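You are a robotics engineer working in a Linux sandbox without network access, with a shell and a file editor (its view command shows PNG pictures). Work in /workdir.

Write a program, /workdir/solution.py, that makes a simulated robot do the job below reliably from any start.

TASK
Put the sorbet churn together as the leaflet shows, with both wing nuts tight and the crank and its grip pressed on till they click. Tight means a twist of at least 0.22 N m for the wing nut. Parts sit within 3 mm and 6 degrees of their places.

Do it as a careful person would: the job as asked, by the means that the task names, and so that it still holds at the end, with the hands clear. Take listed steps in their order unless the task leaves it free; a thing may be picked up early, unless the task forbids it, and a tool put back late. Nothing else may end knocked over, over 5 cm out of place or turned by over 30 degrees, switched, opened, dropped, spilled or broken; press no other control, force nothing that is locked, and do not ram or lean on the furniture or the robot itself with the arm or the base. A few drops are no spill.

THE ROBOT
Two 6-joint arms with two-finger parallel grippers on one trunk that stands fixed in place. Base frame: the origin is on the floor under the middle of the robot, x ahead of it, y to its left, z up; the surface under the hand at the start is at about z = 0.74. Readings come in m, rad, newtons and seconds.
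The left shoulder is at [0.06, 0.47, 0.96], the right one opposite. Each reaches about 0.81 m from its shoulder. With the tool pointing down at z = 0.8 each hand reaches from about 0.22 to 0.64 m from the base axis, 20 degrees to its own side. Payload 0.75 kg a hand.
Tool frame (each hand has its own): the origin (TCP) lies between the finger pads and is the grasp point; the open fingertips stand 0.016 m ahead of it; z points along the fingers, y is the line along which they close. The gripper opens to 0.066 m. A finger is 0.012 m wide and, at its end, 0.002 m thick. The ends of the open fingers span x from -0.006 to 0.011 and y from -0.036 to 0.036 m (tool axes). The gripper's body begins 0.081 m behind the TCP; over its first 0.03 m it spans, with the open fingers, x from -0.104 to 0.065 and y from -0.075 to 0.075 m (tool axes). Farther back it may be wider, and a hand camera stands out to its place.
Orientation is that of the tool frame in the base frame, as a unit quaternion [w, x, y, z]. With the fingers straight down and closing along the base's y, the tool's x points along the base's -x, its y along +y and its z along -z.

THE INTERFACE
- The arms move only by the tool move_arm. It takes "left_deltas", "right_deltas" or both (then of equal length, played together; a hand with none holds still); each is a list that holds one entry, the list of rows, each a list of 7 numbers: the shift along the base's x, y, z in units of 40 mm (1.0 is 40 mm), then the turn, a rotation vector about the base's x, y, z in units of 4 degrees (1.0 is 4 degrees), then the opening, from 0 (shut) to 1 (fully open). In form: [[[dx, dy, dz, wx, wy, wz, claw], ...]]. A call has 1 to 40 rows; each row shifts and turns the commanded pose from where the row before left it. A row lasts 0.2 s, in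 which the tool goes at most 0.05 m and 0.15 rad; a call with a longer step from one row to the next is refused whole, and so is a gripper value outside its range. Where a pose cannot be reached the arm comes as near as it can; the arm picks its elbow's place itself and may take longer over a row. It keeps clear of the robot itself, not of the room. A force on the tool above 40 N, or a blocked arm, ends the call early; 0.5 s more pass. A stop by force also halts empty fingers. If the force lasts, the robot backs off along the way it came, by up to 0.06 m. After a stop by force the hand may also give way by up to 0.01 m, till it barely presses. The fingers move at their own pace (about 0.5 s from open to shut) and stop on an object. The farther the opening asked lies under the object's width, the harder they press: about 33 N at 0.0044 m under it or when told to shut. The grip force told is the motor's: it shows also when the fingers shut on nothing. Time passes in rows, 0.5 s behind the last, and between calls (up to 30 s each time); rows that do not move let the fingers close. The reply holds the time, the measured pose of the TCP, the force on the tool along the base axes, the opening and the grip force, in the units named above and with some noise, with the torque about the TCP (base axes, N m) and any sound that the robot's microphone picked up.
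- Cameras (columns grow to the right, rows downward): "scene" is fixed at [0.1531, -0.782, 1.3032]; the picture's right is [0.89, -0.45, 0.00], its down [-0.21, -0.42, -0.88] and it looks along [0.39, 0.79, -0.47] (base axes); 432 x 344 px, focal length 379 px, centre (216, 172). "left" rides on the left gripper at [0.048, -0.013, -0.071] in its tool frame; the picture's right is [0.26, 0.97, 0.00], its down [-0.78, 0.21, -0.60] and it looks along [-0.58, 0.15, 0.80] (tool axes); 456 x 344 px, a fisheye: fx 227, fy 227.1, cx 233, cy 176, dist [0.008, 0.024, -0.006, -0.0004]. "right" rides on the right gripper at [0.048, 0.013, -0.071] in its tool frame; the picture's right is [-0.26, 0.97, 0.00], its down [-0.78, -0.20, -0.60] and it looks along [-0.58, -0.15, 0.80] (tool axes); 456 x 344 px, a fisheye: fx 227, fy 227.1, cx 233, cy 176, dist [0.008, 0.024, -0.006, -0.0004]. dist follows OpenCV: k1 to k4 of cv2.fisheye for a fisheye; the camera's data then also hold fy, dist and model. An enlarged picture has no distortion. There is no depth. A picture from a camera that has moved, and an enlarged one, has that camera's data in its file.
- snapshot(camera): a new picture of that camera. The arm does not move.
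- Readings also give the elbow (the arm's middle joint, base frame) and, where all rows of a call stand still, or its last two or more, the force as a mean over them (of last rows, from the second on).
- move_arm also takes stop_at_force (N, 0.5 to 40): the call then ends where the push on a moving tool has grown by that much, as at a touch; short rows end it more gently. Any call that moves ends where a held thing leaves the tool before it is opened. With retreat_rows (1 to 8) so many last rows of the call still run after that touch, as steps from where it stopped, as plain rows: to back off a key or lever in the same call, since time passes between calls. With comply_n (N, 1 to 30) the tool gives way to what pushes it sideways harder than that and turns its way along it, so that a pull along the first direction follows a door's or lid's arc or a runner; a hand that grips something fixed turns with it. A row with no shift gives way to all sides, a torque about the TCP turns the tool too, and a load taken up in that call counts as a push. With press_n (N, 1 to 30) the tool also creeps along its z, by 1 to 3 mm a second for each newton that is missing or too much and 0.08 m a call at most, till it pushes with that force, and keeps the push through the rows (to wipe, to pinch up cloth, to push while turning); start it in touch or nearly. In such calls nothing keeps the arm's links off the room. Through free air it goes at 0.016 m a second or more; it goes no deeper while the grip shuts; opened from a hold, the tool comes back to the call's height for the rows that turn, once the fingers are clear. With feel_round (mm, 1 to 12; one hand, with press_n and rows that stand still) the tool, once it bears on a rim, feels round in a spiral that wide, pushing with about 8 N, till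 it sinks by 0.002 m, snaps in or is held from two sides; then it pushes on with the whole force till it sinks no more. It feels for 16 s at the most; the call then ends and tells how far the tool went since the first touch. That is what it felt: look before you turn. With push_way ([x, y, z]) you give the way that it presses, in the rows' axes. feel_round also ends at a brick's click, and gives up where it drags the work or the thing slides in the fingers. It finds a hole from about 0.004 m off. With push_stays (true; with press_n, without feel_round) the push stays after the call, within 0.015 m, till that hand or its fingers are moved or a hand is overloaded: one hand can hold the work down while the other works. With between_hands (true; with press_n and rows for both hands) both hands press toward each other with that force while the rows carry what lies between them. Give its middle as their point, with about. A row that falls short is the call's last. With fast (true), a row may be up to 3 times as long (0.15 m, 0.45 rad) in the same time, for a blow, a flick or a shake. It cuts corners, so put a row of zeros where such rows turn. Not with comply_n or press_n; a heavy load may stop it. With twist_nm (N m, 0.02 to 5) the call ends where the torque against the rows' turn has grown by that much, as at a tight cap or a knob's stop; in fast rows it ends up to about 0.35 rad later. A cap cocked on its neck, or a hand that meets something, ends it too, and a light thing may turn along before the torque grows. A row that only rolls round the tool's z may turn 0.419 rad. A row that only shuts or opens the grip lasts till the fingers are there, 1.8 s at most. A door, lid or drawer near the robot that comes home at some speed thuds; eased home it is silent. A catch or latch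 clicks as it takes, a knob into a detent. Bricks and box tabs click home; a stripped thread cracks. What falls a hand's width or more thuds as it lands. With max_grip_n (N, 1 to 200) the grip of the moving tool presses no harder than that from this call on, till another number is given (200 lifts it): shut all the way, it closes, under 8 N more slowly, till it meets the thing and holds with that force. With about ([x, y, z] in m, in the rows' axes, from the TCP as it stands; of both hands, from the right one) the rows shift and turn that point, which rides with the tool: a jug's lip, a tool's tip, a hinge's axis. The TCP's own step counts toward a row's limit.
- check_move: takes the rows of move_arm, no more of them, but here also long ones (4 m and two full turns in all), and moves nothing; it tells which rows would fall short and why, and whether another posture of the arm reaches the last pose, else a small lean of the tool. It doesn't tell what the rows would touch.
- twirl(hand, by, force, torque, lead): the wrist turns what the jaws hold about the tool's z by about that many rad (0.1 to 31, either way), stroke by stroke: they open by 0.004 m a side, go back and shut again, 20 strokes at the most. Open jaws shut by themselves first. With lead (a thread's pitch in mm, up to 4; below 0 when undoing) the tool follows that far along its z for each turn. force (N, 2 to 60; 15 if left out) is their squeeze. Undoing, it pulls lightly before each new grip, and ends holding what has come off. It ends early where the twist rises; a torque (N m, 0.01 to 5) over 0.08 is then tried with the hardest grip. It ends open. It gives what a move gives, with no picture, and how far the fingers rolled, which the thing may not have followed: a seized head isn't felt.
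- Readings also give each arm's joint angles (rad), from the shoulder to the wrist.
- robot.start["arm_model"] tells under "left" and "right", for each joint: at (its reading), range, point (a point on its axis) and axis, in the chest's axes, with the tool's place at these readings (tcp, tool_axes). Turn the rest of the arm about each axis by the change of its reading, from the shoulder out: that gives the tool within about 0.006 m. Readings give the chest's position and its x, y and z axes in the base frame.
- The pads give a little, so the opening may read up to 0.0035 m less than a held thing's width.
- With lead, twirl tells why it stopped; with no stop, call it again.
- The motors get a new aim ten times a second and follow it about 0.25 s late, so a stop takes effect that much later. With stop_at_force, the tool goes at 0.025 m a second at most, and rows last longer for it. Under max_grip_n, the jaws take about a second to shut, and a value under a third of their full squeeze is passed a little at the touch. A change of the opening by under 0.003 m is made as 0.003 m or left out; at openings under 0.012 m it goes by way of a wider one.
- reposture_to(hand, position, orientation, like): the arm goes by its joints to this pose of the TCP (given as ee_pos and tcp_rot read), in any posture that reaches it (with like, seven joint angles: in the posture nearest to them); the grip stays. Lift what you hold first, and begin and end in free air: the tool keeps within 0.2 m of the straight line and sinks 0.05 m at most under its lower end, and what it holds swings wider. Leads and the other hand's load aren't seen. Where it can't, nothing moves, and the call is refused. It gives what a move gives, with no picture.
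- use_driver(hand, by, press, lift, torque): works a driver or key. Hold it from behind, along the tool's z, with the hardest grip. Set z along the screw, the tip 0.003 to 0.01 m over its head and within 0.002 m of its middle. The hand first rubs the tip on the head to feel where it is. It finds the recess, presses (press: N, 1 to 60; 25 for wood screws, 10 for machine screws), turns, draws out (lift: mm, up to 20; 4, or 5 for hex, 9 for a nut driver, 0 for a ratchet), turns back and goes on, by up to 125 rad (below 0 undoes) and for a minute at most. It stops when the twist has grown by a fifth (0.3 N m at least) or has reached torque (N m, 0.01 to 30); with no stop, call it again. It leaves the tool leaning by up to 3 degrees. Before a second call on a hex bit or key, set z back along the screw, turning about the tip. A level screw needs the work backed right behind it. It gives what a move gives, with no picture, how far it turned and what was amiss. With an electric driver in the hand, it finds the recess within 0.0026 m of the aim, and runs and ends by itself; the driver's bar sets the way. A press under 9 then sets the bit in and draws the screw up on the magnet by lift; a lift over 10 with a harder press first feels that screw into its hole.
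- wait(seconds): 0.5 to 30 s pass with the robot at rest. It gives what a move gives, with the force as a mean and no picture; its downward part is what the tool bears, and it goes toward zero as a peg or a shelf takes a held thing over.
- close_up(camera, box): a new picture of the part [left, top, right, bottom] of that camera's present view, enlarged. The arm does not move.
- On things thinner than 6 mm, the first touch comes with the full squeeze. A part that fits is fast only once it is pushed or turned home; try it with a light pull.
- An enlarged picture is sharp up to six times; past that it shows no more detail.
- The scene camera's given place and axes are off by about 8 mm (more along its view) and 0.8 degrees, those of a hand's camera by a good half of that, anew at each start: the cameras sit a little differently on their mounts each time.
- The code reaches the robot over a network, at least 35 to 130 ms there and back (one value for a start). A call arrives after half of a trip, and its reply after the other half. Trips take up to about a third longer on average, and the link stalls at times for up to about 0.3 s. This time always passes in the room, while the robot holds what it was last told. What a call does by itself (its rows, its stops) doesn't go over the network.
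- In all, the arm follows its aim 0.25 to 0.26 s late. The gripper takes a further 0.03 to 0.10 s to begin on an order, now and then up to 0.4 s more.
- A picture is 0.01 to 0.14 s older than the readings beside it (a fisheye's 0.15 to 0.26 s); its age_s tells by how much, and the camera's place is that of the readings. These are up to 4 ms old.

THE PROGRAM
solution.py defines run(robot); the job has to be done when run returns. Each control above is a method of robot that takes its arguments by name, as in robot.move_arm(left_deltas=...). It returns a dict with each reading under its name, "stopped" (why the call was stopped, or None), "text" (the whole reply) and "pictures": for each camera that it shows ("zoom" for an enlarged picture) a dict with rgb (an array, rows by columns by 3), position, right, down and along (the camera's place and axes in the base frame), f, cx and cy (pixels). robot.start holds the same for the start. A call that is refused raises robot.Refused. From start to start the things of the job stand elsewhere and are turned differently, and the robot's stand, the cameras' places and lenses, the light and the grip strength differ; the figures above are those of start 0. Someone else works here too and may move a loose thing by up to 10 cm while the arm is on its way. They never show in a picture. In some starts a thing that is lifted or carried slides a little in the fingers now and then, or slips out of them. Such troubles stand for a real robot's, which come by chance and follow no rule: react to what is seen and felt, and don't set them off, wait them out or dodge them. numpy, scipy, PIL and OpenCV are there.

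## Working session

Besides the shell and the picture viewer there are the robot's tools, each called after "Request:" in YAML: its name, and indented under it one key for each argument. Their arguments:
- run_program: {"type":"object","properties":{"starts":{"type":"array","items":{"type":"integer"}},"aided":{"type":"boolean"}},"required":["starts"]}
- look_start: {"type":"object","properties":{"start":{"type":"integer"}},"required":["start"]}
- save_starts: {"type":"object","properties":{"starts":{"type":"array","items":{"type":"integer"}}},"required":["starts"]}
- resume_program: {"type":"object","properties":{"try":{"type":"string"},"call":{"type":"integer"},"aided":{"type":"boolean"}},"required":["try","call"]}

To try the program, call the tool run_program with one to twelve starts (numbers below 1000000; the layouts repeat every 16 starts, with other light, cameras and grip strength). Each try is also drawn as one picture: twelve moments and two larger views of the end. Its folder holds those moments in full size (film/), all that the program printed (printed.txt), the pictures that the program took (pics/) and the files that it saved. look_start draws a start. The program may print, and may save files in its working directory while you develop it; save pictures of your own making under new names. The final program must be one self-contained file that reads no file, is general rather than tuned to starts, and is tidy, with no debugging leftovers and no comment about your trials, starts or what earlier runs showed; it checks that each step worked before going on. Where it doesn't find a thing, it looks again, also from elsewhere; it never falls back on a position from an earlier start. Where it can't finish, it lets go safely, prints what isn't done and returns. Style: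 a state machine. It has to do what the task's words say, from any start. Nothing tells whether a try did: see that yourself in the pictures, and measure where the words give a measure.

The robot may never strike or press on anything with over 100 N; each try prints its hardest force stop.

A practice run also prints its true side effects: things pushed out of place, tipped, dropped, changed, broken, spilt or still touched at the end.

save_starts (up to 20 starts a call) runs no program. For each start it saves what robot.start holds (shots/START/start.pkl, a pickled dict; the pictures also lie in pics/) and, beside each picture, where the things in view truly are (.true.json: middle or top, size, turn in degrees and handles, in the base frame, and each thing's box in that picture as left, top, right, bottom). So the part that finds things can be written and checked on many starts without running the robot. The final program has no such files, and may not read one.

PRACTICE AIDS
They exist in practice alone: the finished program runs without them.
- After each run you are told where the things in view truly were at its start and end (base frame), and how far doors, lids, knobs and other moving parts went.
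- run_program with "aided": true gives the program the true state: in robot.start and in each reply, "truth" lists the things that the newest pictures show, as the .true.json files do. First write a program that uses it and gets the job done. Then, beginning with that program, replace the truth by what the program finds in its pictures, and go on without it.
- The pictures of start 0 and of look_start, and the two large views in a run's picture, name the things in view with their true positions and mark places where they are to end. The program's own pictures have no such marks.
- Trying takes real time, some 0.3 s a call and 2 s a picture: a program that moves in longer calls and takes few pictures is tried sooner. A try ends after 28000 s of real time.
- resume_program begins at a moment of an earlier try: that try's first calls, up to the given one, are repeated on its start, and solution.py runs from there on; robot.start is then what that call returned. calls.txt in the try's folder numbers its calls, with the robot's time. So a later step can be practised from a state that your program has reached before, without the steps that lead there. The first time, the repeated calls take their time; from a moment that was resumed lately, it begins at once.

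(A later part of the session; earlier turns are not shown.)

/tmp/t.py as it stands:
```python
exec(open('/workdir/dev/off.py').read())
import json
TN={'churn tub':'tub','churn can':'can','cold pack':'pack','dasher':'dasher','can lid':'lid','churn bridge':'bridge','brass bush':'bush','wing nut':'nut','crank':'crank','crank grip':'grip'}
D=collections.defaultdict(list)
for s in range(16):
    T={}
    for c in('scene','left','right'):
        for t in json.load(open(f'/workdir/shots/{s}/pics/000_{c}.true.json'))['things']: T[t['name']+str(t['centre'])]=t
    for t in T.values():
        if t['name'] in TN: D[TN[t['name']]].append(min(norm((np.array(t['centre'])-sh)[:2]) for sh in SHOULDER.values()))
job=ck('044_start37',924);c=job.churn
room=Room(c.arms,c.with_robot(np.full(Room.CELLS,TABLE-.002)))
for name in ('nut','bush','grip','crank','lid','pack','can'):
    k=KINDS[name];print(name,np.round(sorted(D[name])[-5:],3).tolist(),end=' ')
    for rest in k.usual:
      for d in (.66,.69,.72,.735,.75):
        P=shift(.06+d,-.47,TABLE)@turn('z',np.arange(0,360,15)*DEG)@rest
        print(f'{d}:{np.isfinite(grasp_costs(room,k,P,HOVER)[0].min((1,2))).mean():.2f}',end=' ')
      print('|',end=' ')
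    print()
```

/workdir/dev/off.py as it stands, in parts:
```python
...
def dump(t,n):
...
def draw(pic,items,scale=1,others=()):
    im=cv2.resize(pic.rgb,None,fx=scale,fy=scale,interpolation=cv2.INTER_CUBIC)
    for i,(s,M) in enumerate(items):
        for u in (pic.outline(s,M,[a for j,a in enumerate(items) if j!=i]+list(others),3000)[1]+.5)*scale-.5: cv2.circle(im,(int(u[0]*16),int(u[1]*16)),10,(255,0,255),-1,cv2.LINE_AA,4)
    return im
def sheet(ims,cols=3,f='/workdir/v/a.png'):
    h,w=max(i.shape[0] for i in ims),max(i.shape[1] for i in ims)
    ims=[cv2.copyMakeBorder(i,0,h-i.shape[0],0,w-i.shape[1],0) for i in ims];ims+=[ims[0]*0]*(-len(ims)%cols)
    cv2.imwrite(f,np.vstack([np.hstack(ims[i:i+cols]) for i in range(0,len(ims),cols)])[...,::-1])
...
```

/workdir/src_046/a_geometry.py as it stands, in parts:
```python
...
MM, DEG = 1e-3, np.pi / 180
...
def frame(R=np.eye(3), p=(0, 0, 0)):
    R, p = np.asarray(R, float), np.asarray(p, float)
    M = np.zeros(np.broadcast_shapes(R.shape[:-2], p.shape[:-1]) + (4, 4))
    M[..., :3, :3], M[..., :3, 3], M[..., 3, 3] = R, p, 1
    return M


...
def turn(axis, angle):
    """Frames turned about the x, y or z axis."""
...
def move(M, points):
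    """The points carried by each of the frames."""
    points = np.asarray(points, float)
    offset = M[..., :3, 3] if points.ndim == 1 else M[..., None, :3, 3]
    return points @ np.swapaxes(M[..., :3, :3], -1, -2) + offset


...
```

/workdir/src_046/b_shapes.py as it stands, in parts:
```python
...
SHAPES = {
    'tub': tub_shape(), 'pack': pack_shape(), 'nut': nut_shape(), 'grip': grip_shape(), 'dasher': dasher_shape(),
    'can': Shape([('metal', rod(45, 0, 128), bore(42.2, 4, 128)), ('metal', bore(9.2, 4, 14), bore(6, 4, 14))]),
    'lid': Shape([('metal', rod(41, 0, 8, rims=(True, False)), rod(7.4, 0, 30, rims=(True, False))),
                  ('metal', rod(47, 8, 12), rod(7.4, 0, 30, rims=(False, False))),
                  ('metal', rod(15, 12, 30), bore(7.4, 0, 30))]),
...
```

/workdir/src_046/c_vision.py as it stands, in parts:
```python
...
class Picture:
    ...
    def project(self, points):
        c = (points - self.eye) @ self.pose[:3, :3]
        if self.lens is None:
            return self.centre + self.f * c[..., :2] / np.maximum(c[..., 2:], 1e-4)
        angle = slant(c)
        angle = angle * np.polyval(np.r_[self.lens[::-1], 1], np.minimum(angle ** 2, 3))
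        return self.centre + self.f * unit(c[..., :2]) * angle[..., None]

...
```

View /workdir/v/a.png

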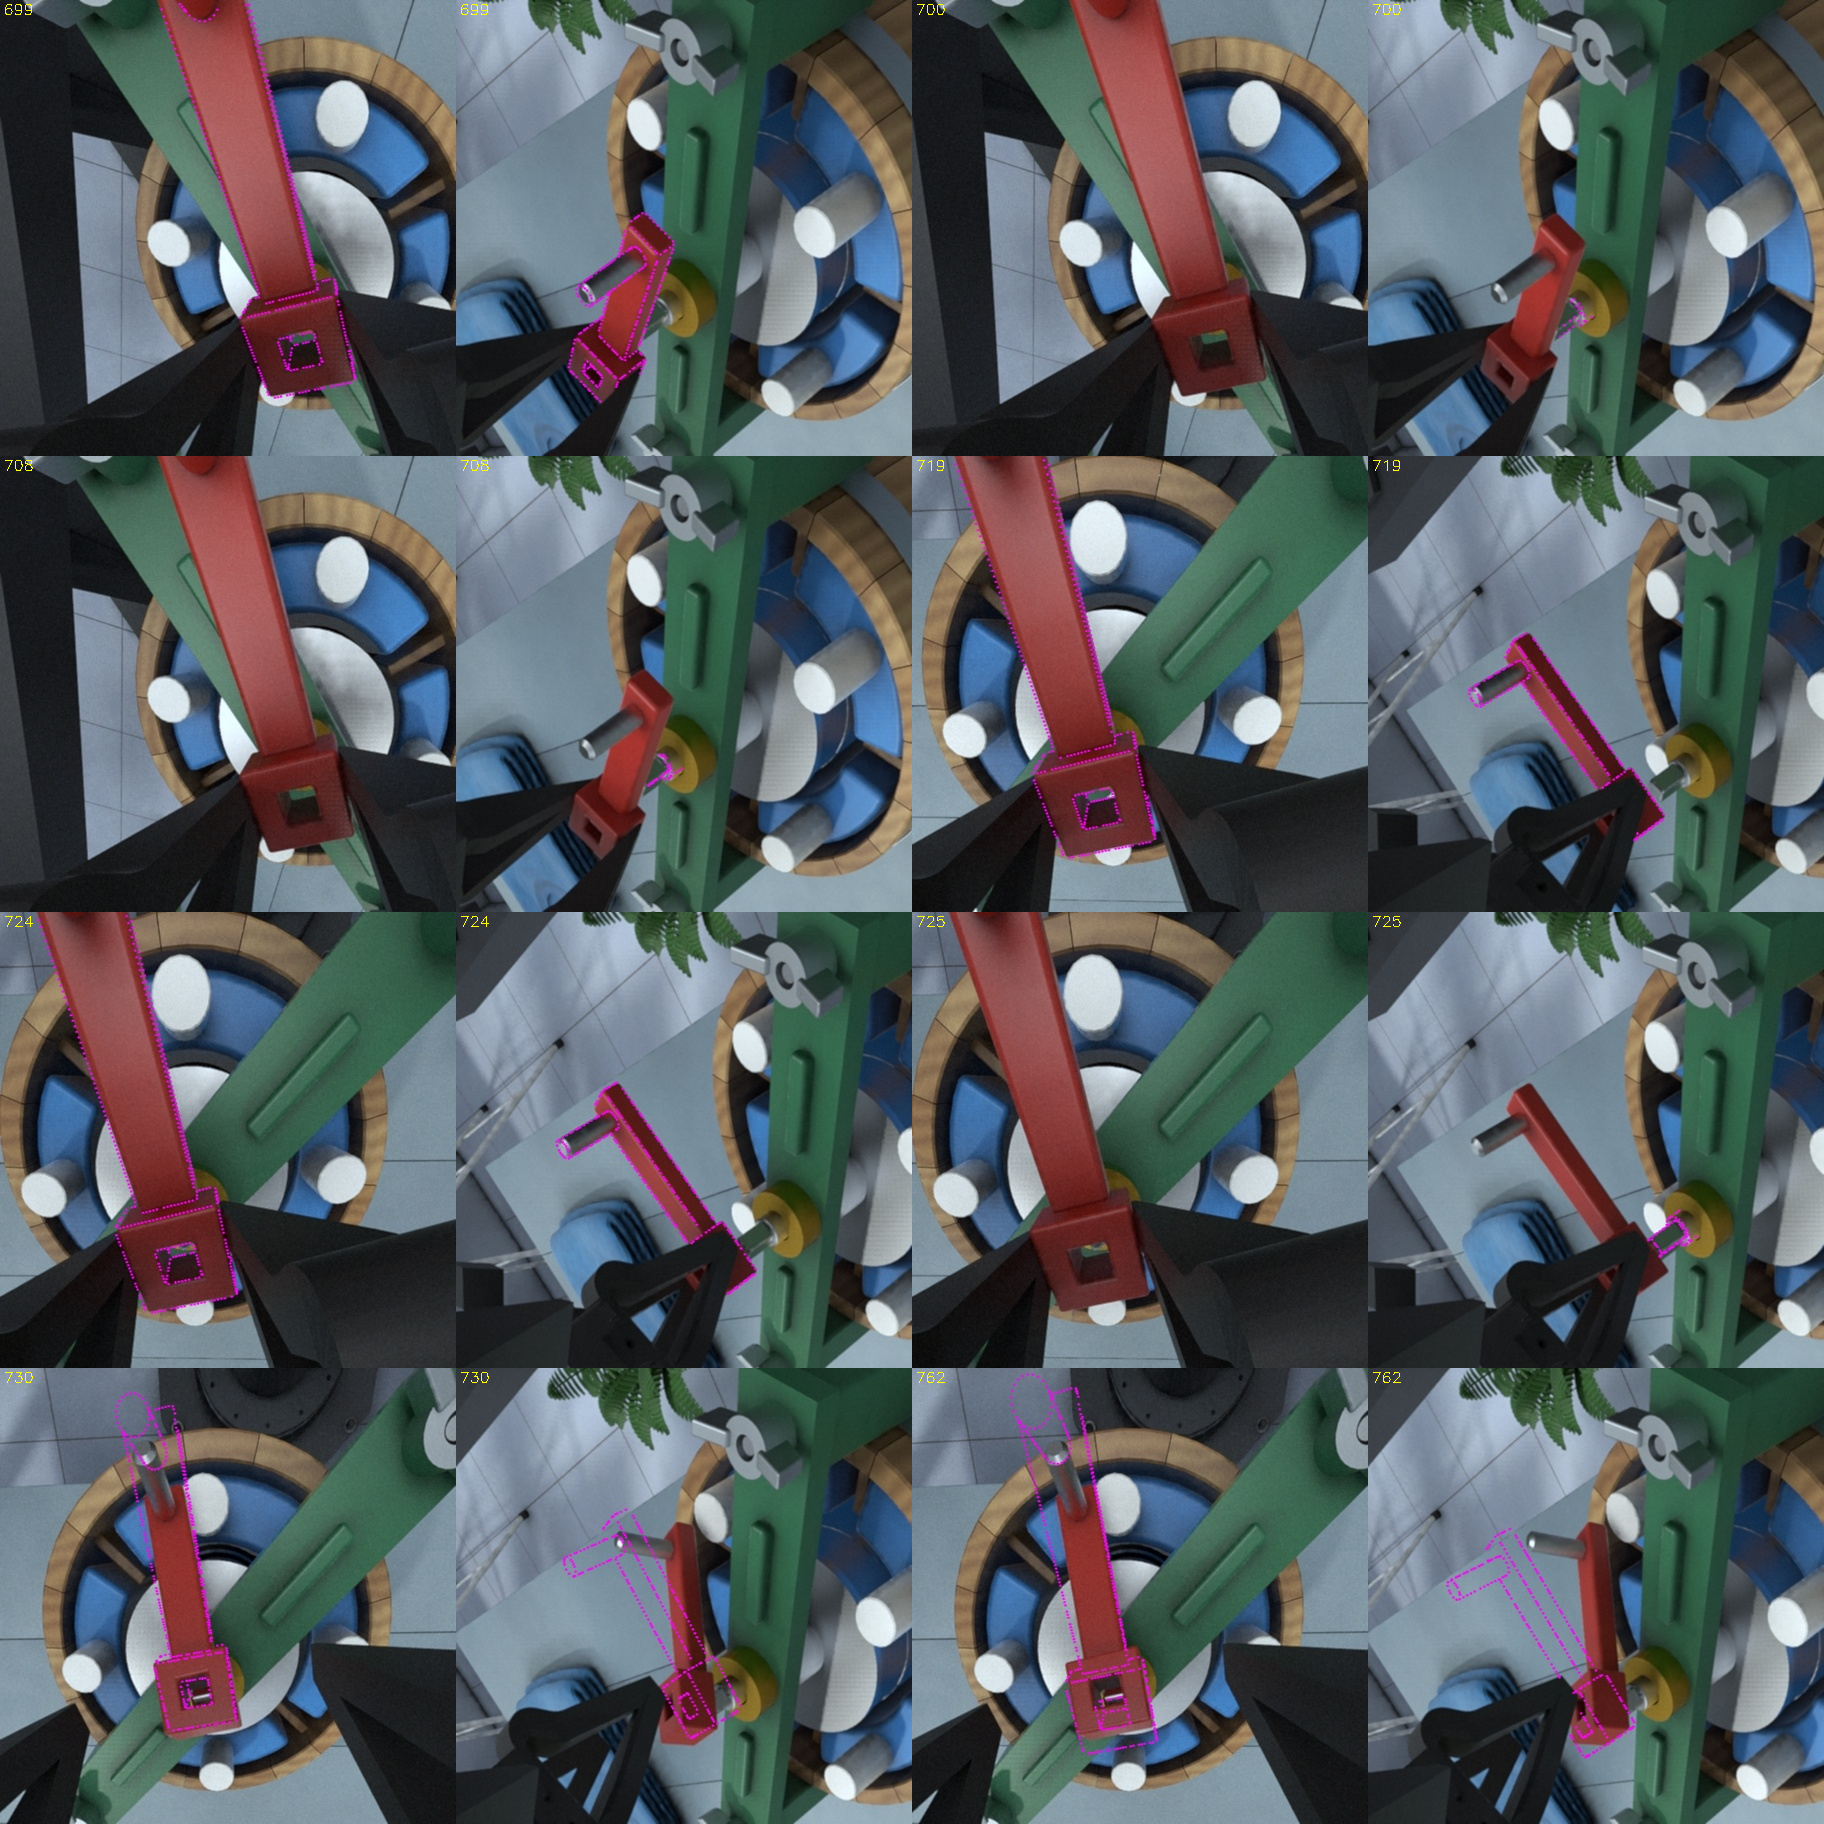

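```bash
cd /workdir; grep -n 'dasher q' runs/046_start67/log.txt | awk -F: '$1<1921' | awk '{print $1,$2,$3,$5,$NF}' | tr '\n' ';' | cut -c1-3000; echo; ls runs/046_start67 | head -20; grep -i dasher runs/046_start67/printed.txt | head; cat src/c_vision.py | sed -n 1,215p
```

```text
256: fit224 #101 q0.48 y63.7;257: fit225 #101 q0.19 y-117.8;947: fit400 #524 q0.45 y63.2;965: fit401 #538 q0.22 y65.4;966: fit402 #538 q0.16 y59.1;967: fit403 #538 q0.20 y81.1;968: fit404 #538 q0.44 y74.1;969: fit405 #538 q0.17 y57.0;970: fit406 #538 q0.45 y74.3;971: fit407 #538 q0.12 y62.7;972: fit408 #538 q0.12 y57.4;973: fit409 #538 q0.12 y69.0;974: fit410 #538 q0.20 y66.7;975: fit411 #538 q0.14 y52.2;976: fit412 #538 q0.22 y80.7;977: fit413 #538 q0.07 y62.9;978: fit414 #538 q0.07 y54.3;979: fit415 #538 q0.11 y75.4;980: fit416 #538 q0.12 y57.5;981: fit417 #538 q0.13 y55.6;982: fit418 #538 q0.12 y74.0;983: fit419 #538 q0.05 y60.5;984: fit420 #538 q0.06 y52.0;985: fit421 #538 q0.06 y72.7;986: fit422 #538 q0.08 y48.8;987: fit423 #538 q0.10 y48.6;988: fit424 #538 q0.11 y74.2;989: fit425 #538 q0.06 y62.9;990: fit426 #538 q0.05 y53.7;991: fit427 #538 q0.07 y73.6;992: fit428 #538 q0.09 y60.9;993: fit429 #538 q0.11 y55.3;994: fit430 #538 q0.19 y76.6;995: fit431 #538 q0.04 y63.2;996: fit432 #538 q0.05 y54.0;997: fit433 #538 q0.04 y72.6;998: fit434 #538 q0.10 y60.1;999: fit435 #538 q0.09 y55.2;1000: fit436 #538 q0.24 y74.0;1001: fit437 #538 q0.04 y64.5;1002: fit438 #538 q0.05 y52.5;1003: fit439 #538 q0.04 y74.0;1004: fit440 #538 q0.14 y69.2;1005: fit441 #538 q0.07 y54.3;1006: fit442 #538 q0.21 y77.7;1007: fit443 #538 q0.05 y65.3;1008: fit444 #538 q0.05 y54.6;1009: fit445 #538 q0.04 y73.6;1019: fit446 #548 q0.17 y33.6;1020: fit447 #548 q0.16 y15.5;1021: fit448 #548 q0.16 y44.3;1022: fit449 #548 q0.23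 y34.8;1023: fit450 #548 q0.23 y18.0;1024: fit451 #548 q0.21 y34.9;1025: fit452 #548 q0.16 y34.1;1026: fit453 #548 q0.11 y21.2;1027: fit454 #548 q0.15 y44.5;1028: fit455 #548 q0.43 y31.4;1029: fit456 #548 q0.27 y24.1;1030: fit457 #548 q0.43 y31.5;1031: fit458 #548 q0.13 y29.7;1032: fit459 #548 q0.12 y19.6;1033: fit460 #548 q0.14 y43.5;1034: fit461 #548 q0.31 y31.3;1035: fit462 #548 q0.22 y20.8;1036: fit463 #548 q0.24 y35.8;1037: fit464 #548 q0.12 y28.5;1038: fit465 #548 q0.11 y16.6;1039: fit466 #548 q0.14 y43.2;1040: fit467 #548 q0.14 y29.3;1041: fit468 #548 q0.17 y17.6;1042: fit469 #548 q0.15 y39.6;1043: fit470 #548 q0.10 y29.6;1044: fit471 #548 q0.11 y17.4;1045: fit472 #548 q0.17 y36.0;1046: fit473 #548 q0.15 y24.1;1047: fit474 #548 q0.14 y17.8;1048: fit475 #548 q0.14 y39.1;1049: fit476 #548 q0.10 y29.7;1050: fit477 #548 q0.11 y17.7;1051: fit478 #548 q0.12 y38.2;1052: fit479 #548 q0.10 y31.3;1053: fit480 #548 q0.12 y22.1;1054: fit481 #548 q0.11 y36.7;1055: fit482 #548 q0.09 y28.3;1056: fit483 #548 q0.10 y19.9;1057: fit484 #548 q0.10 y38.6;1058: fit485 #548 q0.10 y29.2;1059: fit486 #548 q0.10 y21.3;1060: fit487 #548 q0.12 y39.5;1061: fit488 #548 q0.09 y27.3;1062: fit489 #548 q0.09 y19.1;1063: fit490 #548 q0.11 y37.9;1067: fit493 #553 q0.41 y32.1;1068: fit494 #553 q0.41 y31.9;1069: fit495 #553 q0.40 y32.2;1070: fit496 #553 q0.18 y34.3;1071: fit497 #553 q0.22 y22.3;1072: fit498 #553 q0.24 y41.5;1073: fit499 #553 q0.41 y32.1;1074: fit500 #553 q0.39 y31.2;1075: 

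calls.txt
ck
film
film.png
fits
log.txt
map.png
pics
printed.txt
solution.py


# ---------------------------------------------------------------------------------------------------- pictures

TABLE_TINT = np.array([.88, 1.02, 1.1])


def remap(image, uv):
    return cv2.remap(image, uv.astype(np.float32), None, cv2.INTER_LINEAR, borderMode=cv2.BORDER_REPLICATE)


def camera_pose(data):
    return frame(Rotation.from_matrix(np.transpose([data['right'], data['down'], data['along']])).as_matrix(), data['position'])


def white_balance(data):
    """The gains that give the table, which fills most of the view ahead, its usual tint."""
    picture = Picture(data, 1)
    picture.pose = camera_pose(data)
    uv = picture.project(np.array(list(itertools.product(np.arange(.36, .7, .01), np.arange(-.42, .42, .01), [TABLE]))))
    colours = remap(picture.rgb, uv[picture.inside(uv)][None])[0].astype(float)
    colours = colours[(colours.max(1) > 70) & (colours.max(1) < 250)]
    tints, tint = colours / colours.mean(1, keepdims=True), TABLE_TINT
    for spread in (.3, .1, .1, .1):
        tint = np.median(np.r_[[tint], tints[norm(tints - tint) < spread]], 0)
    return TABLE_TINT / tint


class Picture:
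    """One picture of a hand camera: its pose, that pose's covariance (slack) and the fingers in its view."""

    def __init__(self, data, gain):
        self.rgb = np.clip(data['rgb'] * gain, 0, 255).astype(np.uint8)
        self.f, self.lens = data['f'], data.get('dist')
        self.centre = np.array([data['cx'], data['cy']]) - .5
        self.size = np.array(self.rgb.shape[1::-1])
        self.smooth = cv2.GaussianBlur(np.sqrt(self.rgb.astype(np.float32) * 255 + 400), (0, 0), .8)
        h, s, v = np.moveaxis(cv2.cvtColor(cv2.GaussianBlur(self.rgb, (0, 0), .7), cv2.COLOR_RGB2HSV), 2, 0)
        self.colours = np.array([(h > 94) & (h < 116) & (s > 100) & (v > 40), (h > 50) & (h < 90) & (s > 75) & (v > 20),
                                 ((h < 6) | (h > 170)) & (s > 90) & (v > 40), (h > 19) & (h < 40) & (s > 40) & (v > 50),
                                 (h > 5) & (h < 21) & (s > 60) & (v > 25), (s < 50) & (v > 130), s < 90, v < 85])
        self.pose, self.fingers, self.slack = np.eye(4), [], 1e-12 * np.eye(6)

    @property
    def eye(self):
        return self.pose[:3, 3]

    def anchor(self, pose, fit):
        """Corrects the camera's pose by the fit of a thing that is known to stand at pose."""
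        change = pose @ inv(fit.pose)
        self.pose, self.fingers = change @ self.pose, [(shape, change @ finger) for shape, finger in self.fingers]
        self.slack = carried(fit.covariance, self.eye - pose[:3, 3])

    def project(self, points):
        c = (points - self.eye) @ self.pose[:3, :3]
        if self.lens is None:
            return self.centre + self.f * c[..., :2] / np.maximum(c[..., 2:], 1e-4)
        angle = slant(c)
        angle = angle * np.polyval(np.r_[self.lens[::-1], 1], np.minimum(angle ** 2, 3))
        return self.centre + self.f * unit(c[..., :2]) * angle[..., None]

    def inside(self, uv, margin=3):
        shown = np.all((uv > margin) & (uv < self.size - 1 - margin), -1)
        return shown if self.lens is None else shown & (norm(uv - self.centre) < 1.03 * self.f)

    def shows(self, points, others=()):
        """Which points lie in the picture, hidden neither by the fingers nor by other things."""
        shown = self.inside(self.project(points))
        for things, grow in ((self.fingers, 1.2 * MM), (others, .3 * MM)):
            for shape, pose in things:
                shown[shown] = ~shape.hides(pose, self.eye, points[shown], grow)
        return shown

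    def has(self, colour, points):
        """Which of the points are seen in a colour."""
        uv = self.project(points)
        u, v = np.moveaxis(np.clip(uv.round().astype(int), 0, self.size - 1), -1, 0)
        return self.colours[COLOURS.index(colour), v, u] & self.inside(uv)

    def outline(self, shape, pose, others=(), most=500):
        """The shape's visible edge points: places, pixels, normals in the picture, colours and edge numbers."""
        eye = move(inv(pose), self.eye)
        own, direction, colour, edge = shape.edges(eye)
        points = move(pose, own)
        uv = self.project(points)
        along = (self.project(points + 1e-4 * direction @ pose[:3, :3].T) - uv) * 1e4
        k = np.flatnonzero(self.inside(uv) & (norm(along) * norm(points - self.eye) > .2 * self.f))
        cell = (uv[k] // 4).astype(int)
        k = np.sort(k[np.unique((edge[k] * 1000 + cell[:, 0]) * 1000 + cell[:, 1], return_index=True)[1]])
        k = k[shape.strike(eye, own[k])[0] == 1]
        k = k[::1 + len(k) // most]
        k = k[self.shows(points[k], others)]
        return points[k], uv[k], unit(along[k])[:, ::-1] * (1, -1), colour[k], edge[k]

    def peaks(self, uv, normal, colour, reach):
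        """Offsets and strengths of the picture's best edges along each normal, next to the right colour."""
        steps = np.arange(-reach - 3, reach + 4)
        line = uv[:, None] + steps[:, None] * normal[:, None]
        sides = [remap(self.smooth, line + k * normal[:, None, ::-1] * (1, -1)) for k in (-1.5, 0, 1.5)]
        mean = sum(sides) / 3
        rise = norm(mean[:, 3:-1] - mean[:, 1:-3]) / 2
        before, here, after = rise[:, :-2], rise[:, 1:-1], rise[:, 2:]
        across = norm(sides[2] - sides[0])[:, 3:-3] / 3
        clean = np.maximum(here - 1.5 * across - .7, 0) * ((here > before) & (here >= after))
        at = np.clip(line.round().astype(int), 0, self.size - 1)
        match = self.colours[colour[:, None], at[..., 1], at[..., 0]]
        strength = clean / (clean + 5) * (.1 + .9 * (match[:, :-6] | match[:, 3:-3] | match[:, 6:]))
        where = steps[3:-3] + np.clip(.5 * (before - after) / np.minimum(before - 2 * here + after, -1e-6), -1, 1)
        best = np.argsort(-strength, 1)[:, :6]
        return np.take_along_axis(where, best, 1), np.take_along_axis(strength, best, 1)


def carried(covariance, way):
    """The covariance of a pose, told at a point that lies `way` from where it was told."""
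    A = np.eye(6)
    A[:3, 3:] = np.cross(np.eye(3), way).T
    return A @ covariance @ A.T


def doubt(pose, spread, about=None):
    """The covariance of a pose that may be off by spread (three mm, three degrees) in the axes of a frame."""
    about = frame(p=pose[:3, 3]) if about is None else about
    A = np.kron(np.eye(2), about[:3, :3]) * np.multiply(spread, [MM] * 3 + [DEG] * 3)
    return carried(A @ A.T, pose[:3, 3] - about[:3, 3])


class Fit:
    """A shape's pose drawn onto the edges of pictures, from a guess with a covariance and from coarse to fine.

    Each picture may see the shape a little apart from that pose, as far as its slack allows.
    """

    def __init__(self, shape, guess, covariance, pictures, others=(), coarse=3 * MM, fine=.25 * MM):
        self.pose, self.quality = guess, 0.
        prior = np.linalg.inv(block_diag(covariance, *[carried(p.slack, guess[:3, 3] - p.eye) for p in pictures]))
        apart, information = np.zeros((len(pictures), 6)), 0
        shares = np.c_[np.ones(len(pictures)), np.eye(len(pictures))]
        for blur in np.geomspace(coarse, fine, 2 + int(np.log2(coarse / fine))):
            rows = [(np.kron(shares[k], J), *rest) for k, picture in enumerate(pictures)
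                    for J, *rest in self.rows(picture, shape, nudged(self.pose, apart[k]), others, blur)]
            if not rows:
                self.quality = 0.
                break
            J, where, strength, sigma, noise = (np.concatenate(column) for column in zip(*rows))
            step, back = np.zeros(len(prior)), prior @ np.r_[offset(self.pose, guess), -apart.ravel()]
            for _ in range(5):
                near = strength * np.exp(-.5 * ((where - (J @ step)[:, None]) / sigma[:, None]) ** 2)
                total = near.sum(1) + 1e-12
                trust = total / (total + .3)
                weighted = J.T * trust / noise
                information = weighted @ J
                step = np.linalg.solve(information + prior, weighted @ ((near * where).sum(1) / total) + back)
            self.pose, self.quality = nudged(self.pose, step[:6]), trust.sum() / max(len(trust), 50)
            apart += step[6:].reshape(-1, 6)
        self.covariance = np.linalg.inv(information + prior)[:6, :6]

    @staticmethod
    def rows(picture, shape, pose, others, blur):
        points, uv, normal, colour, edge = picture.outline(shape, pose, others)
        if len(points) < 8:
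            return []
        scale = picture.f / norm(points - picture.eye)
        sigma = np.clip(blur * scale, .9, 30)
        slope = np.array([((picture.project(points + 1e-5 * e) - uv) * normal).sum(1) * 1e5 for e in np.eye(3)]).T
        noise = sigma ** 2 + np.minimum(np.bincount(edge)[edge], 30) * ((.12 * MM * scale) ** 2 + .02)
        return [(np.c_[slope, np.cross(points - pose[:3, 3], slope)],
                 *picture.peaks(uv, normal, colour, int(2.5 * np.median(sigma)) + 2), sigma, noise)]


# ------------------------------------------------------------------------------------------------------ search

class Chart:
    """Pictures laid out as top views of a piece of the table at any height, to slide templates over."""
    STEP, LEVEL, COARSE = 2 * MM, 6 * MM, 4

    def __init__(self, pictures, low, high):
        self.pictures, self.layers, self.looks = pictures, {}, {}
        self.low = np.array(low, float)
        self.cells = np.ceil((high - self.low) / self.STEP / self.COARSE).astype(int) * self.COARSE
        axes = [self.low[k] + self.STEP * (np.arange(0, self.cells[k], self.COARSE) + (self.COARSE - 1) / 2) for k in range(2)]
        self.grid = np.stack(np.meshgrid(*axes, [TABLE], indexing='ij'), -1).reshape(len(axes[0]), -1, 3)

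    def views(self, level):
        """Each picture with the pixels of the cells at a level, and how much it counts there."""
        points = self.grid + UP * level * self.LEVEL
        if level not in self.looks:
            self.looks[level] = [p.shows(points.reshape(-1, 3)).reshape(points.shape[:2]) for p in self.pictures]
        for picture, shown in zip(self.pictures, self.looks[level]):
            if shown.any():
                steep = np.maximum(unit(picture.eye - points)[..., 2], 0) ** 2
                weight = cv2.erode(np.float32(shown * steep), np.ones((2, 2)))
                yield picture, *(cv2.resize(np.float32(a), self.cells[::-1]) for a in (picture.project(points), weight))

    def layer(self, level, channel):
        """The pictures' mean at a level: of a colour, or of the edges (channels -1, -2: their doubled angle)."""
        if (level, channel) not in self.layers:
            channels = (channel,) if channel >= 0 else (-1, -2)
            total, weights = np.zeros((len(channels), *self.cells), np.float32), np.full(self.cells, .05, np.float32)
            for picture, uv, weight in self.views(level):
                if channel >= 0:
                    total += weight * remap(np.float32(picture.colours[channel]), uv)
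                else:
                    view = cv2.GaussianBlur(remap(picture.smooth, uv), (0, 0), .6)
                    gx, gy = (cv2.Sobel(view, -1, k, 1 - k) / 8 for k in range(2))
                    xx, yy, xy = (cv2.transform(a * b, np.ones((1, 3))) for a, b in ((gx, gx), (gy, gy), (gx, gy)))
                    total += np.array([xx - yy, 2 * xy]) * weight / (xx + yy + 40)
                weights += weight
            for c, values in zip(channels, total / weights):
                self.layers[level, c] = values
        return self.layers[level, channel]

    def template(self, shape, rest):
        """Points of a resting shape that show from above: level edges with their normals, and colours."""
        eye = move(inv(rest), UP * 9)
        own, direction, _, _ = shape.edges(eye)
```

```bash
cd /workdir; cat dev/off.py; cat v/t.py | head -40; cat dev/hook.py 2>/dev/null | head -120; ls dev
```

```text
# offline: load checkpoints
import pickle,sys,os
exec(open('/workdir/dev/prog.py').read())
np.set_printoptions(precision=1, suppress=True, linewidth=200)
def fmt(v): return np.r_[v[:3]/MM,v[3:]/DEG]
class _U(pickle.Unpickler):
    def persistent_load(s,k): return None if k=='robot' else KINDS[k[1:]] if k[0]=='K' else SHAPES.get(k[1:],FINGER) if k[0]=='S' else globals()[k[1:]]
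def ck(t,n): return _U(open(f'/workdir/runs/{t}/ck/{n}.pkl','rb')).load()
def top(chart):
    tot=0;w=1e-3
    for p,uv,we in chart.views(0): tot=tot+remap(p.rgb,uv)*we[...,None];w=w+we
    return (tot/w[...,None]).astype(np.uint8)
def dump(t,n):
    name,guess,cov,pose,ps,others,a,k=pickle.load(open(f'/workdir/runs/{t}/fits/{n:03d}.pkl','rb'))
    pics=[]
    for rgb,f,lens,centre,P,fing,*rest in ps:
        p=Picture(dict(rgb=rgb,f=f,dist=lens,cx=centre[0]+.5,cy=centre[1]+.5),1);p.pose=P
        p.fingers=[(BODY if i==4 else FINGER,m) for i,m in enumerate(fing)]
        if rest: p.slack=rest[0]
        pics.append(p)
    return name,guess,cov,pose,pics,[(SHAPES[n],m) for n,m in others]
def draw(pic,items,scale=1,others=()):
    im=cv2.resize(pic.rgb,None,fx=scale,fy=scale,interpolation=cv2.INTER_CUBIC)
    for i,(s,M) in enumerate(items):
        for u in (pic.outline(s,M,[a for j,a in enumerate(items) if j!=i]+list(others),3000)[1]+.5)*scale-.5: cv2.circle(im,(int(u[0]*16),int(u[1]*16)),10,(255,0,255),-1,cv2.LINE_AA,4)
    return im
def sheet(ims,cols=3,f='/workdir/v/a.png'):
    h,w=max(i.shape[0] for i in ims),max(i.shape[1] for i in ims)
    ims=[cv2.copyMakeBorder(i,0,h-i.shape[0],0,w-i.shape[1],0) for i in ims];ims+=[ims[0]*0]*(-len(ims)%cols)
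    cv2.imwrite(f,np.vstack([np.hstack(ims[i:i+cols]) for i in range(0,len(ims),cols)])[...,::-1])
_l0=Lost.__init__
Lost.__init__=lambda s,p,*a: Trouble.__init__(s,p) if isinstance(p,str) else _l0(s,p,*a)
__name__='x';exec(open('/workdir/dev/sim.py').read())
import glob,re
Handler.find_tub=lambda *a:None
for f in sorted(glob.glob('/workdir/runs/045_*/log.txt')):
    t=f.split('/')[-2];L=open(f).read()
    def load(n):
        job=ck(t,n)
        for p in job.churn.parts: p.shifts=0
        for a in job.churn.arms.values(): a.heard=''
        return job
    out=[]
    n=re.findall(r'== pick dasher.*#(\d+)',L)[0];c=load(n).churn
    for p in c.named('pack'):
        tg=move(p.pose,(0,0,.12));c.look_down(tg);a=c.arms['right'];eye=(a.tool@a.calibration.mount)[:3,3]
        out.append(f'{slant(eye-tg)/DEG:.0f}/{norm(eye-tg):.2f}')
        m=c.plan(p);out.append(f'{m.hand[0]}{m.cost:.1f}{m.is_goal}')
    n=re.findall(r'== finish #(\d+)',L)[0];c=load(n).churn;k=c.named('crank')[0];a0=c.askew(k)
    k.put(k.pose@turn('z',5*DEG));g=c.named('grip')[0];g.put(frame(g.pose[:3,:3],move(k.pose,(PIN,0,.009))))
    try: c.square_crank(k);out.append(f'askew {a0/DEG:.1f}>{c.askew(k)/DEG:.1f} {fmt(c.miss(g))[:3]}')
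    except Trouble as e: out.append(str(e))
    print(t,*out,flush=True)
# ---- development harness
import pickle as _pk, os as _os, sys as _sys, time as _time
np.set_printoptions(precision=1, suppress=True, linewidth=200)
class Tap:
    def __init__(s, rb):
        s.rb=rb; s.n=0; s.start=rb.start; s.Refused=rb.Refused; s.truth=rb.start.get('truth'); s.log=open('log.txt','a',buffering=1); s.r=rb.start
    def __getattr__(s, name):
        def call(**kw):
            s.n+=1
            r=getattr(s.rb,name)(**kw)
            if r.get('truth'): s.truth=r['truth']
            if 'clock' in r and 'left_ee_pos' in r:
                s.r=r
                extra=[l for l in r['text'].split('\n') if l and not l.startswith(('left_','right_','chest','clock','left joint','right joint'))]
                h=kw.get('hand') or ('left' if 'left_deltas' in kw else 'right')
                o={k:v for k,v in kw.items() if 'deltas' not in k}
                if name!='wait' or extra:
                    rows=np.array(kw.get(h+'_deltas',[[[0]*7]])[0])
                    L(f"#{s.n} t{r['clock']:.0f} {name[:4]} {h[0]} {o or ''} n{len(rows)} d{rows[:,:3].sum(0)*40} p{np.array(r[h+'_ee_pos'])*1e3} F{r[h+'_wrist_force']} T{r[h+'_wrist_torque'][2]} q{r[h+'_joint angles'][-1]:.2f} gap{r[h+'_finger_gap']*1e3:.1f} {[e[:260] for e in extra] or ''}")
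            return r
        return call
def L(*a): print(*a,file=_tap.log)
def fmt(v): return np.r_[v[:3]/MM,v[3:]/DEG]
_fit0=Fit.__init__;_nfit=[0]
def _fit(s,shape,guess,cov,pictures,others=(),*a,**k):
    _fit0(s,shape,guess,cov,pictures,others,*a,**k)
    name=[n for n,v in SHAPES.items() if v is shape];name=name[0] if name else 'whole';_nfit[0]+=1
    L(f"  fit{_nfit[0]} #{_tap.n} {name} q{s.quality:.2f} d{fmt(offset(guess,s.pose))} sd{fmt(np.sqrt(np.diag(s.covariance)))} at{s.pose[:3,3]/MM} y{heading(s.pose[:,0])/DEG:.1f}")
    ims=[]
    for p in pictures[:2]:
        im=p.rgb.copy()
        for u in p.outline(shape,s.pose,others)[1]: cv2.circle(im,(int(u[0]*16),int(u[1]*16)),10,(255,0,255),-1,cv2.LINE_AA,4)
        ims.append(cv2.copyMakeBorder(im,0,max(0,456-im.shape[0]),0,0,0)[:456])
    if ims: cv2.imwrite(f'fits/{_nfit[0]:03d}_{name}.jpg',np.hstack(ims)[...,::-1])
    if DUMP and name not in('tub','whole'):
        _pk.dump((name,guess,cov,s.pose,[(p.rgb,p.f,p.lens,p.centre,p.pose,[m for _,m in p.fingers],p.slack) for p in pictures],[([n for n,v in SHAPES.items() if v is a][0],b) for a,b in others],a,k),open(f'fits/{_nfit[0]:03d}.pkl','wb'))
Fit.__init__=_fit;DUMP=1
class _P(_pk.Pickler):
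    def persistent_id(s,o):
        if o is _tap: return 'robot'
        if isinstance(o,Kind): return 'K'+o.name
        if isinstance(o,Shape): return 'S'+([n for n,v in SHAPES.items() if v is o]+['finger'])[0]
        if isinstance(o,type) and o.__module__==__name__: return 'C'+o.__name__
class _U(_pk.Unpickler):
    def persistent_load(s,k): return _tap if k=='robot' else KINDS[k[1:]] if k[0]=='K' else SHAPES.get(k[1:],FINGER) if k[0]=='S' else globals()[k[1:]]
def checkpoint(job,tag):
    _P(open(f'ck/{_tap.n}.pkl','wb'),2).dump(job);L(f'== {tag} #{_tap.n} cpu{_time.process_time():.0f}')
def begin(robot):
    global _tap
    for d in('fits','ck'): _os.makedirs(d,exist_ok=True)
    _tap=Tap(robot)
    if robot.start['clock']>0:
        t,n=open('/workdir/resume.txt').read().split();_tap.n=int(n)
        return _tap,_U(open(f'/workdir/runs/{t}/ck/{n}.pkl','rb')).load()
    return _tap,None
TN={'churn tub':'tub','churn can':'can','cold pack':'pack','dasher':'dasher','can lid':'lid','churn bridge':'bridge','brass bush':'bush','wing nut':'nut','crank':'crank','crank grip':'grip'}
def truths(name=None): return [(TN[t['name']],t['centre'],t['yaw'],t['tilt']) for t in _tap.truth or [] if t['name'] in TN and name in(None,TN[t['name']])]
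def showmap(b,name='map.png'):
    r=b.room();im=np.dstack([np.clip((r.heights-TABLE)*900,0,255)]*3).astype(np.uint8);im[b.bare&(r.heights<TABLE+.001)]=(0,90,0)
    cv2.imwrite(name,im[60:290,60:420][::-1,::-1])

_line0=Arm.line
def _line(s,pose,*a,**k):
    q0=s.q;l0=s.lead.copy();r=_line0(s,pose,*a,**k)
    L(f"     miss{fmt(s.miss(pose))} want{(inverse(s.hand,pose)-q0)[:3]/DEG} got{(s.q-q0)[:3]/DEG} lead{l0[:3]/DEG}>{s.lead[:3]/DEG}");return r
Arm.line=_line
_l0=Lost.__init__
Lost.__init__=lambda s,p,*a: Trouble.__init__(s,p) if isinstance(p,str) else _l0(s,p,*a)

_chk=Churn.check;CLOSE=1
def _check(s,part):
    if part.name=='pack' and CLOSE:
        keep=part.pose
        try:
            part.put(upright(keep));p=s.measure(part,s.likely(part),(2,2,2,.05,.05,3),s.views(move(keep,part.shape.points),part,keep))
            if p is not None: part.put(p);L(f"  CLOSE miss{fmt(s.miss(part))}")
        except Trouble: pass
        part.put(keep)
    _chk(s,part);t=sorted(truths(part.name),key=lambda t:norm(t[1]-part.middle))[:1]
    L(f"  CHECK {part.name} miss{fmt(s.miss(part))} mid{part.middle/MM} tub{s.tub.pose[:2,3]/MM} y{heading(s.tub.pose[:,0])/DEG:.1f} truth{t}{truths('tub')}")
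Churn.check=_check
_st=Job.step
def _step(s):
    t,st=s.trouble,s.state;_st(s)
    if s.trouble is not t:
        L('  TROUBLE',st,s.trouble)
        if not isinstance(s.trouble,Trouble):
            import traceback;L(''.join(traceback.format_exception(s.trouble)))
Job.step=_step
__pycache__
ba.py
ba0.pkl
ba1.pkl
cal_008_start13.pkl
cal_008_start15.pkl
cal_008_start5.pkl
cfg.py
cl.sh
draws.sh
dv.py
e1.py
e2.py
e3.py
e4.py
e5.py
e6.py
ed.py
exp.py
fric.npy
hook.py
kin.py
lay.py
lg.sh
m.py
models.py
off.py
p1.py
packs.py
packs2.py
prog.py
show.py
sim.py
simall.sh
t1.py
t10.py
t11.py
t2.py
t20.py
t21.py
t22.py
t23.py
t24.py
t25.py
t26.py
t27.py
t28.py
t3.py
t30.py
t31.py
t32.py
t33.py
t34.py
t35.py
t36.py
t37.py
t4.py
t40.py
t41.py
t42.py
t5.py
t50.py
t51.py
t52.py
t53.py
t54.py
t55.py
t56.py
t57.py
t58.py
t59.py
t6.py
t60.py
t7.py
t8.py
t9.py
tune.py
vis.py
```

```bash
cd /workdir; awk 'NR>1075 && NR<1921' runs/046_start67/log.txt | grep -E 'dasher q0\.[3-9]|^== ' | awk '{if($1=="==")print $2,$3; else print $1,$4,$NF}' | tr '\n' ';' | cut -c1-2500; echo; grep 'CHECK dasher' runs/046_start67/log.txt | cut -c1-300
cat > v/t.py <<'E'
exec(open('/workdir/dev/off.py').read())
ims=[]
for n in (720,725):
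    name,guess,cov,pose,pics,others=dump('046_start67',n)
    p=pics[1]
    for yaw in (None,104.3,32.5):
        P=pose if yaw is None else frame(turn('z',yaw*DEG)[:3,:3],pose[:3,3])
        im=draw(p,[(SHAPES['dasher'],P)] if yaw else [],6,others)
        c=(p.project(move(P,(0,0,.188)))*6).astype(int)
        ims.append(im[c[1]-220:c[1]+220,c[0]-220:c[0]+220])
sheet(ims,3)
E
python3 v/t.py
```

```text
fit516 q0.40 y32.5;fit517 q0.40 y32.4;fit518 q0.39 y32.6;fit519 q0.32 y32.9;fit522 q0.40 y32.5;let_go #580;check #583;fit539 q0.44 y31.9;fit540 q0.45 y32.0;fit541 q0.45 y31.9;fit542 q0.45 y32.0;choose #586;choose #586;pick lid;insert #598;fit550 q0.50 y34.0;fit551 q0.48 y33.8;fit552 q0.49 y33.6;fit553 q0.50 y33.8;fit555 q0.49 y34.0;fit559 q0.41 y33.6;fit560 q0.40 y35.2;fit561 q0.40 y35.1;fit562 q0.41 y33.9;fit563 q0.39 y35.9;fit564 q0.35 y33.0;let_go #617;check #620;choose #623;choose #623;pick bridge;insert #634;let_go #673;check #676;choose #679;choose #679;pick bush;insert #691;fit598 q0.50 y33.4;fit599 q0.50 y33.2;fit603 q0.51 y32.6;fit604 q0.50 y32.0;fit608 q0.48 y31.3;fit609 q0.48 y31.6;let_go #716;check #719;choose #722;choose #722;pick nut;insert #733;screw #762;choose #887;choose #887;pick nut;insert #900;screw #919;choose #1046;choose #1046;pick crank;set_down #1057;choose #1067;pick crank;insert #1078;

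  CHECK dasher miss[-0.3  0.7  0.4  0.5  0.3 -0.3] mid[374.7 -90.7 861. ] tub[374.3 -91.3] y137.1 truth[('dasher', [0.379, -0.091, 0.861], -148.0, 0)][('tub', [0.378, -0.091, 0.839], -43.0, 0)]
```

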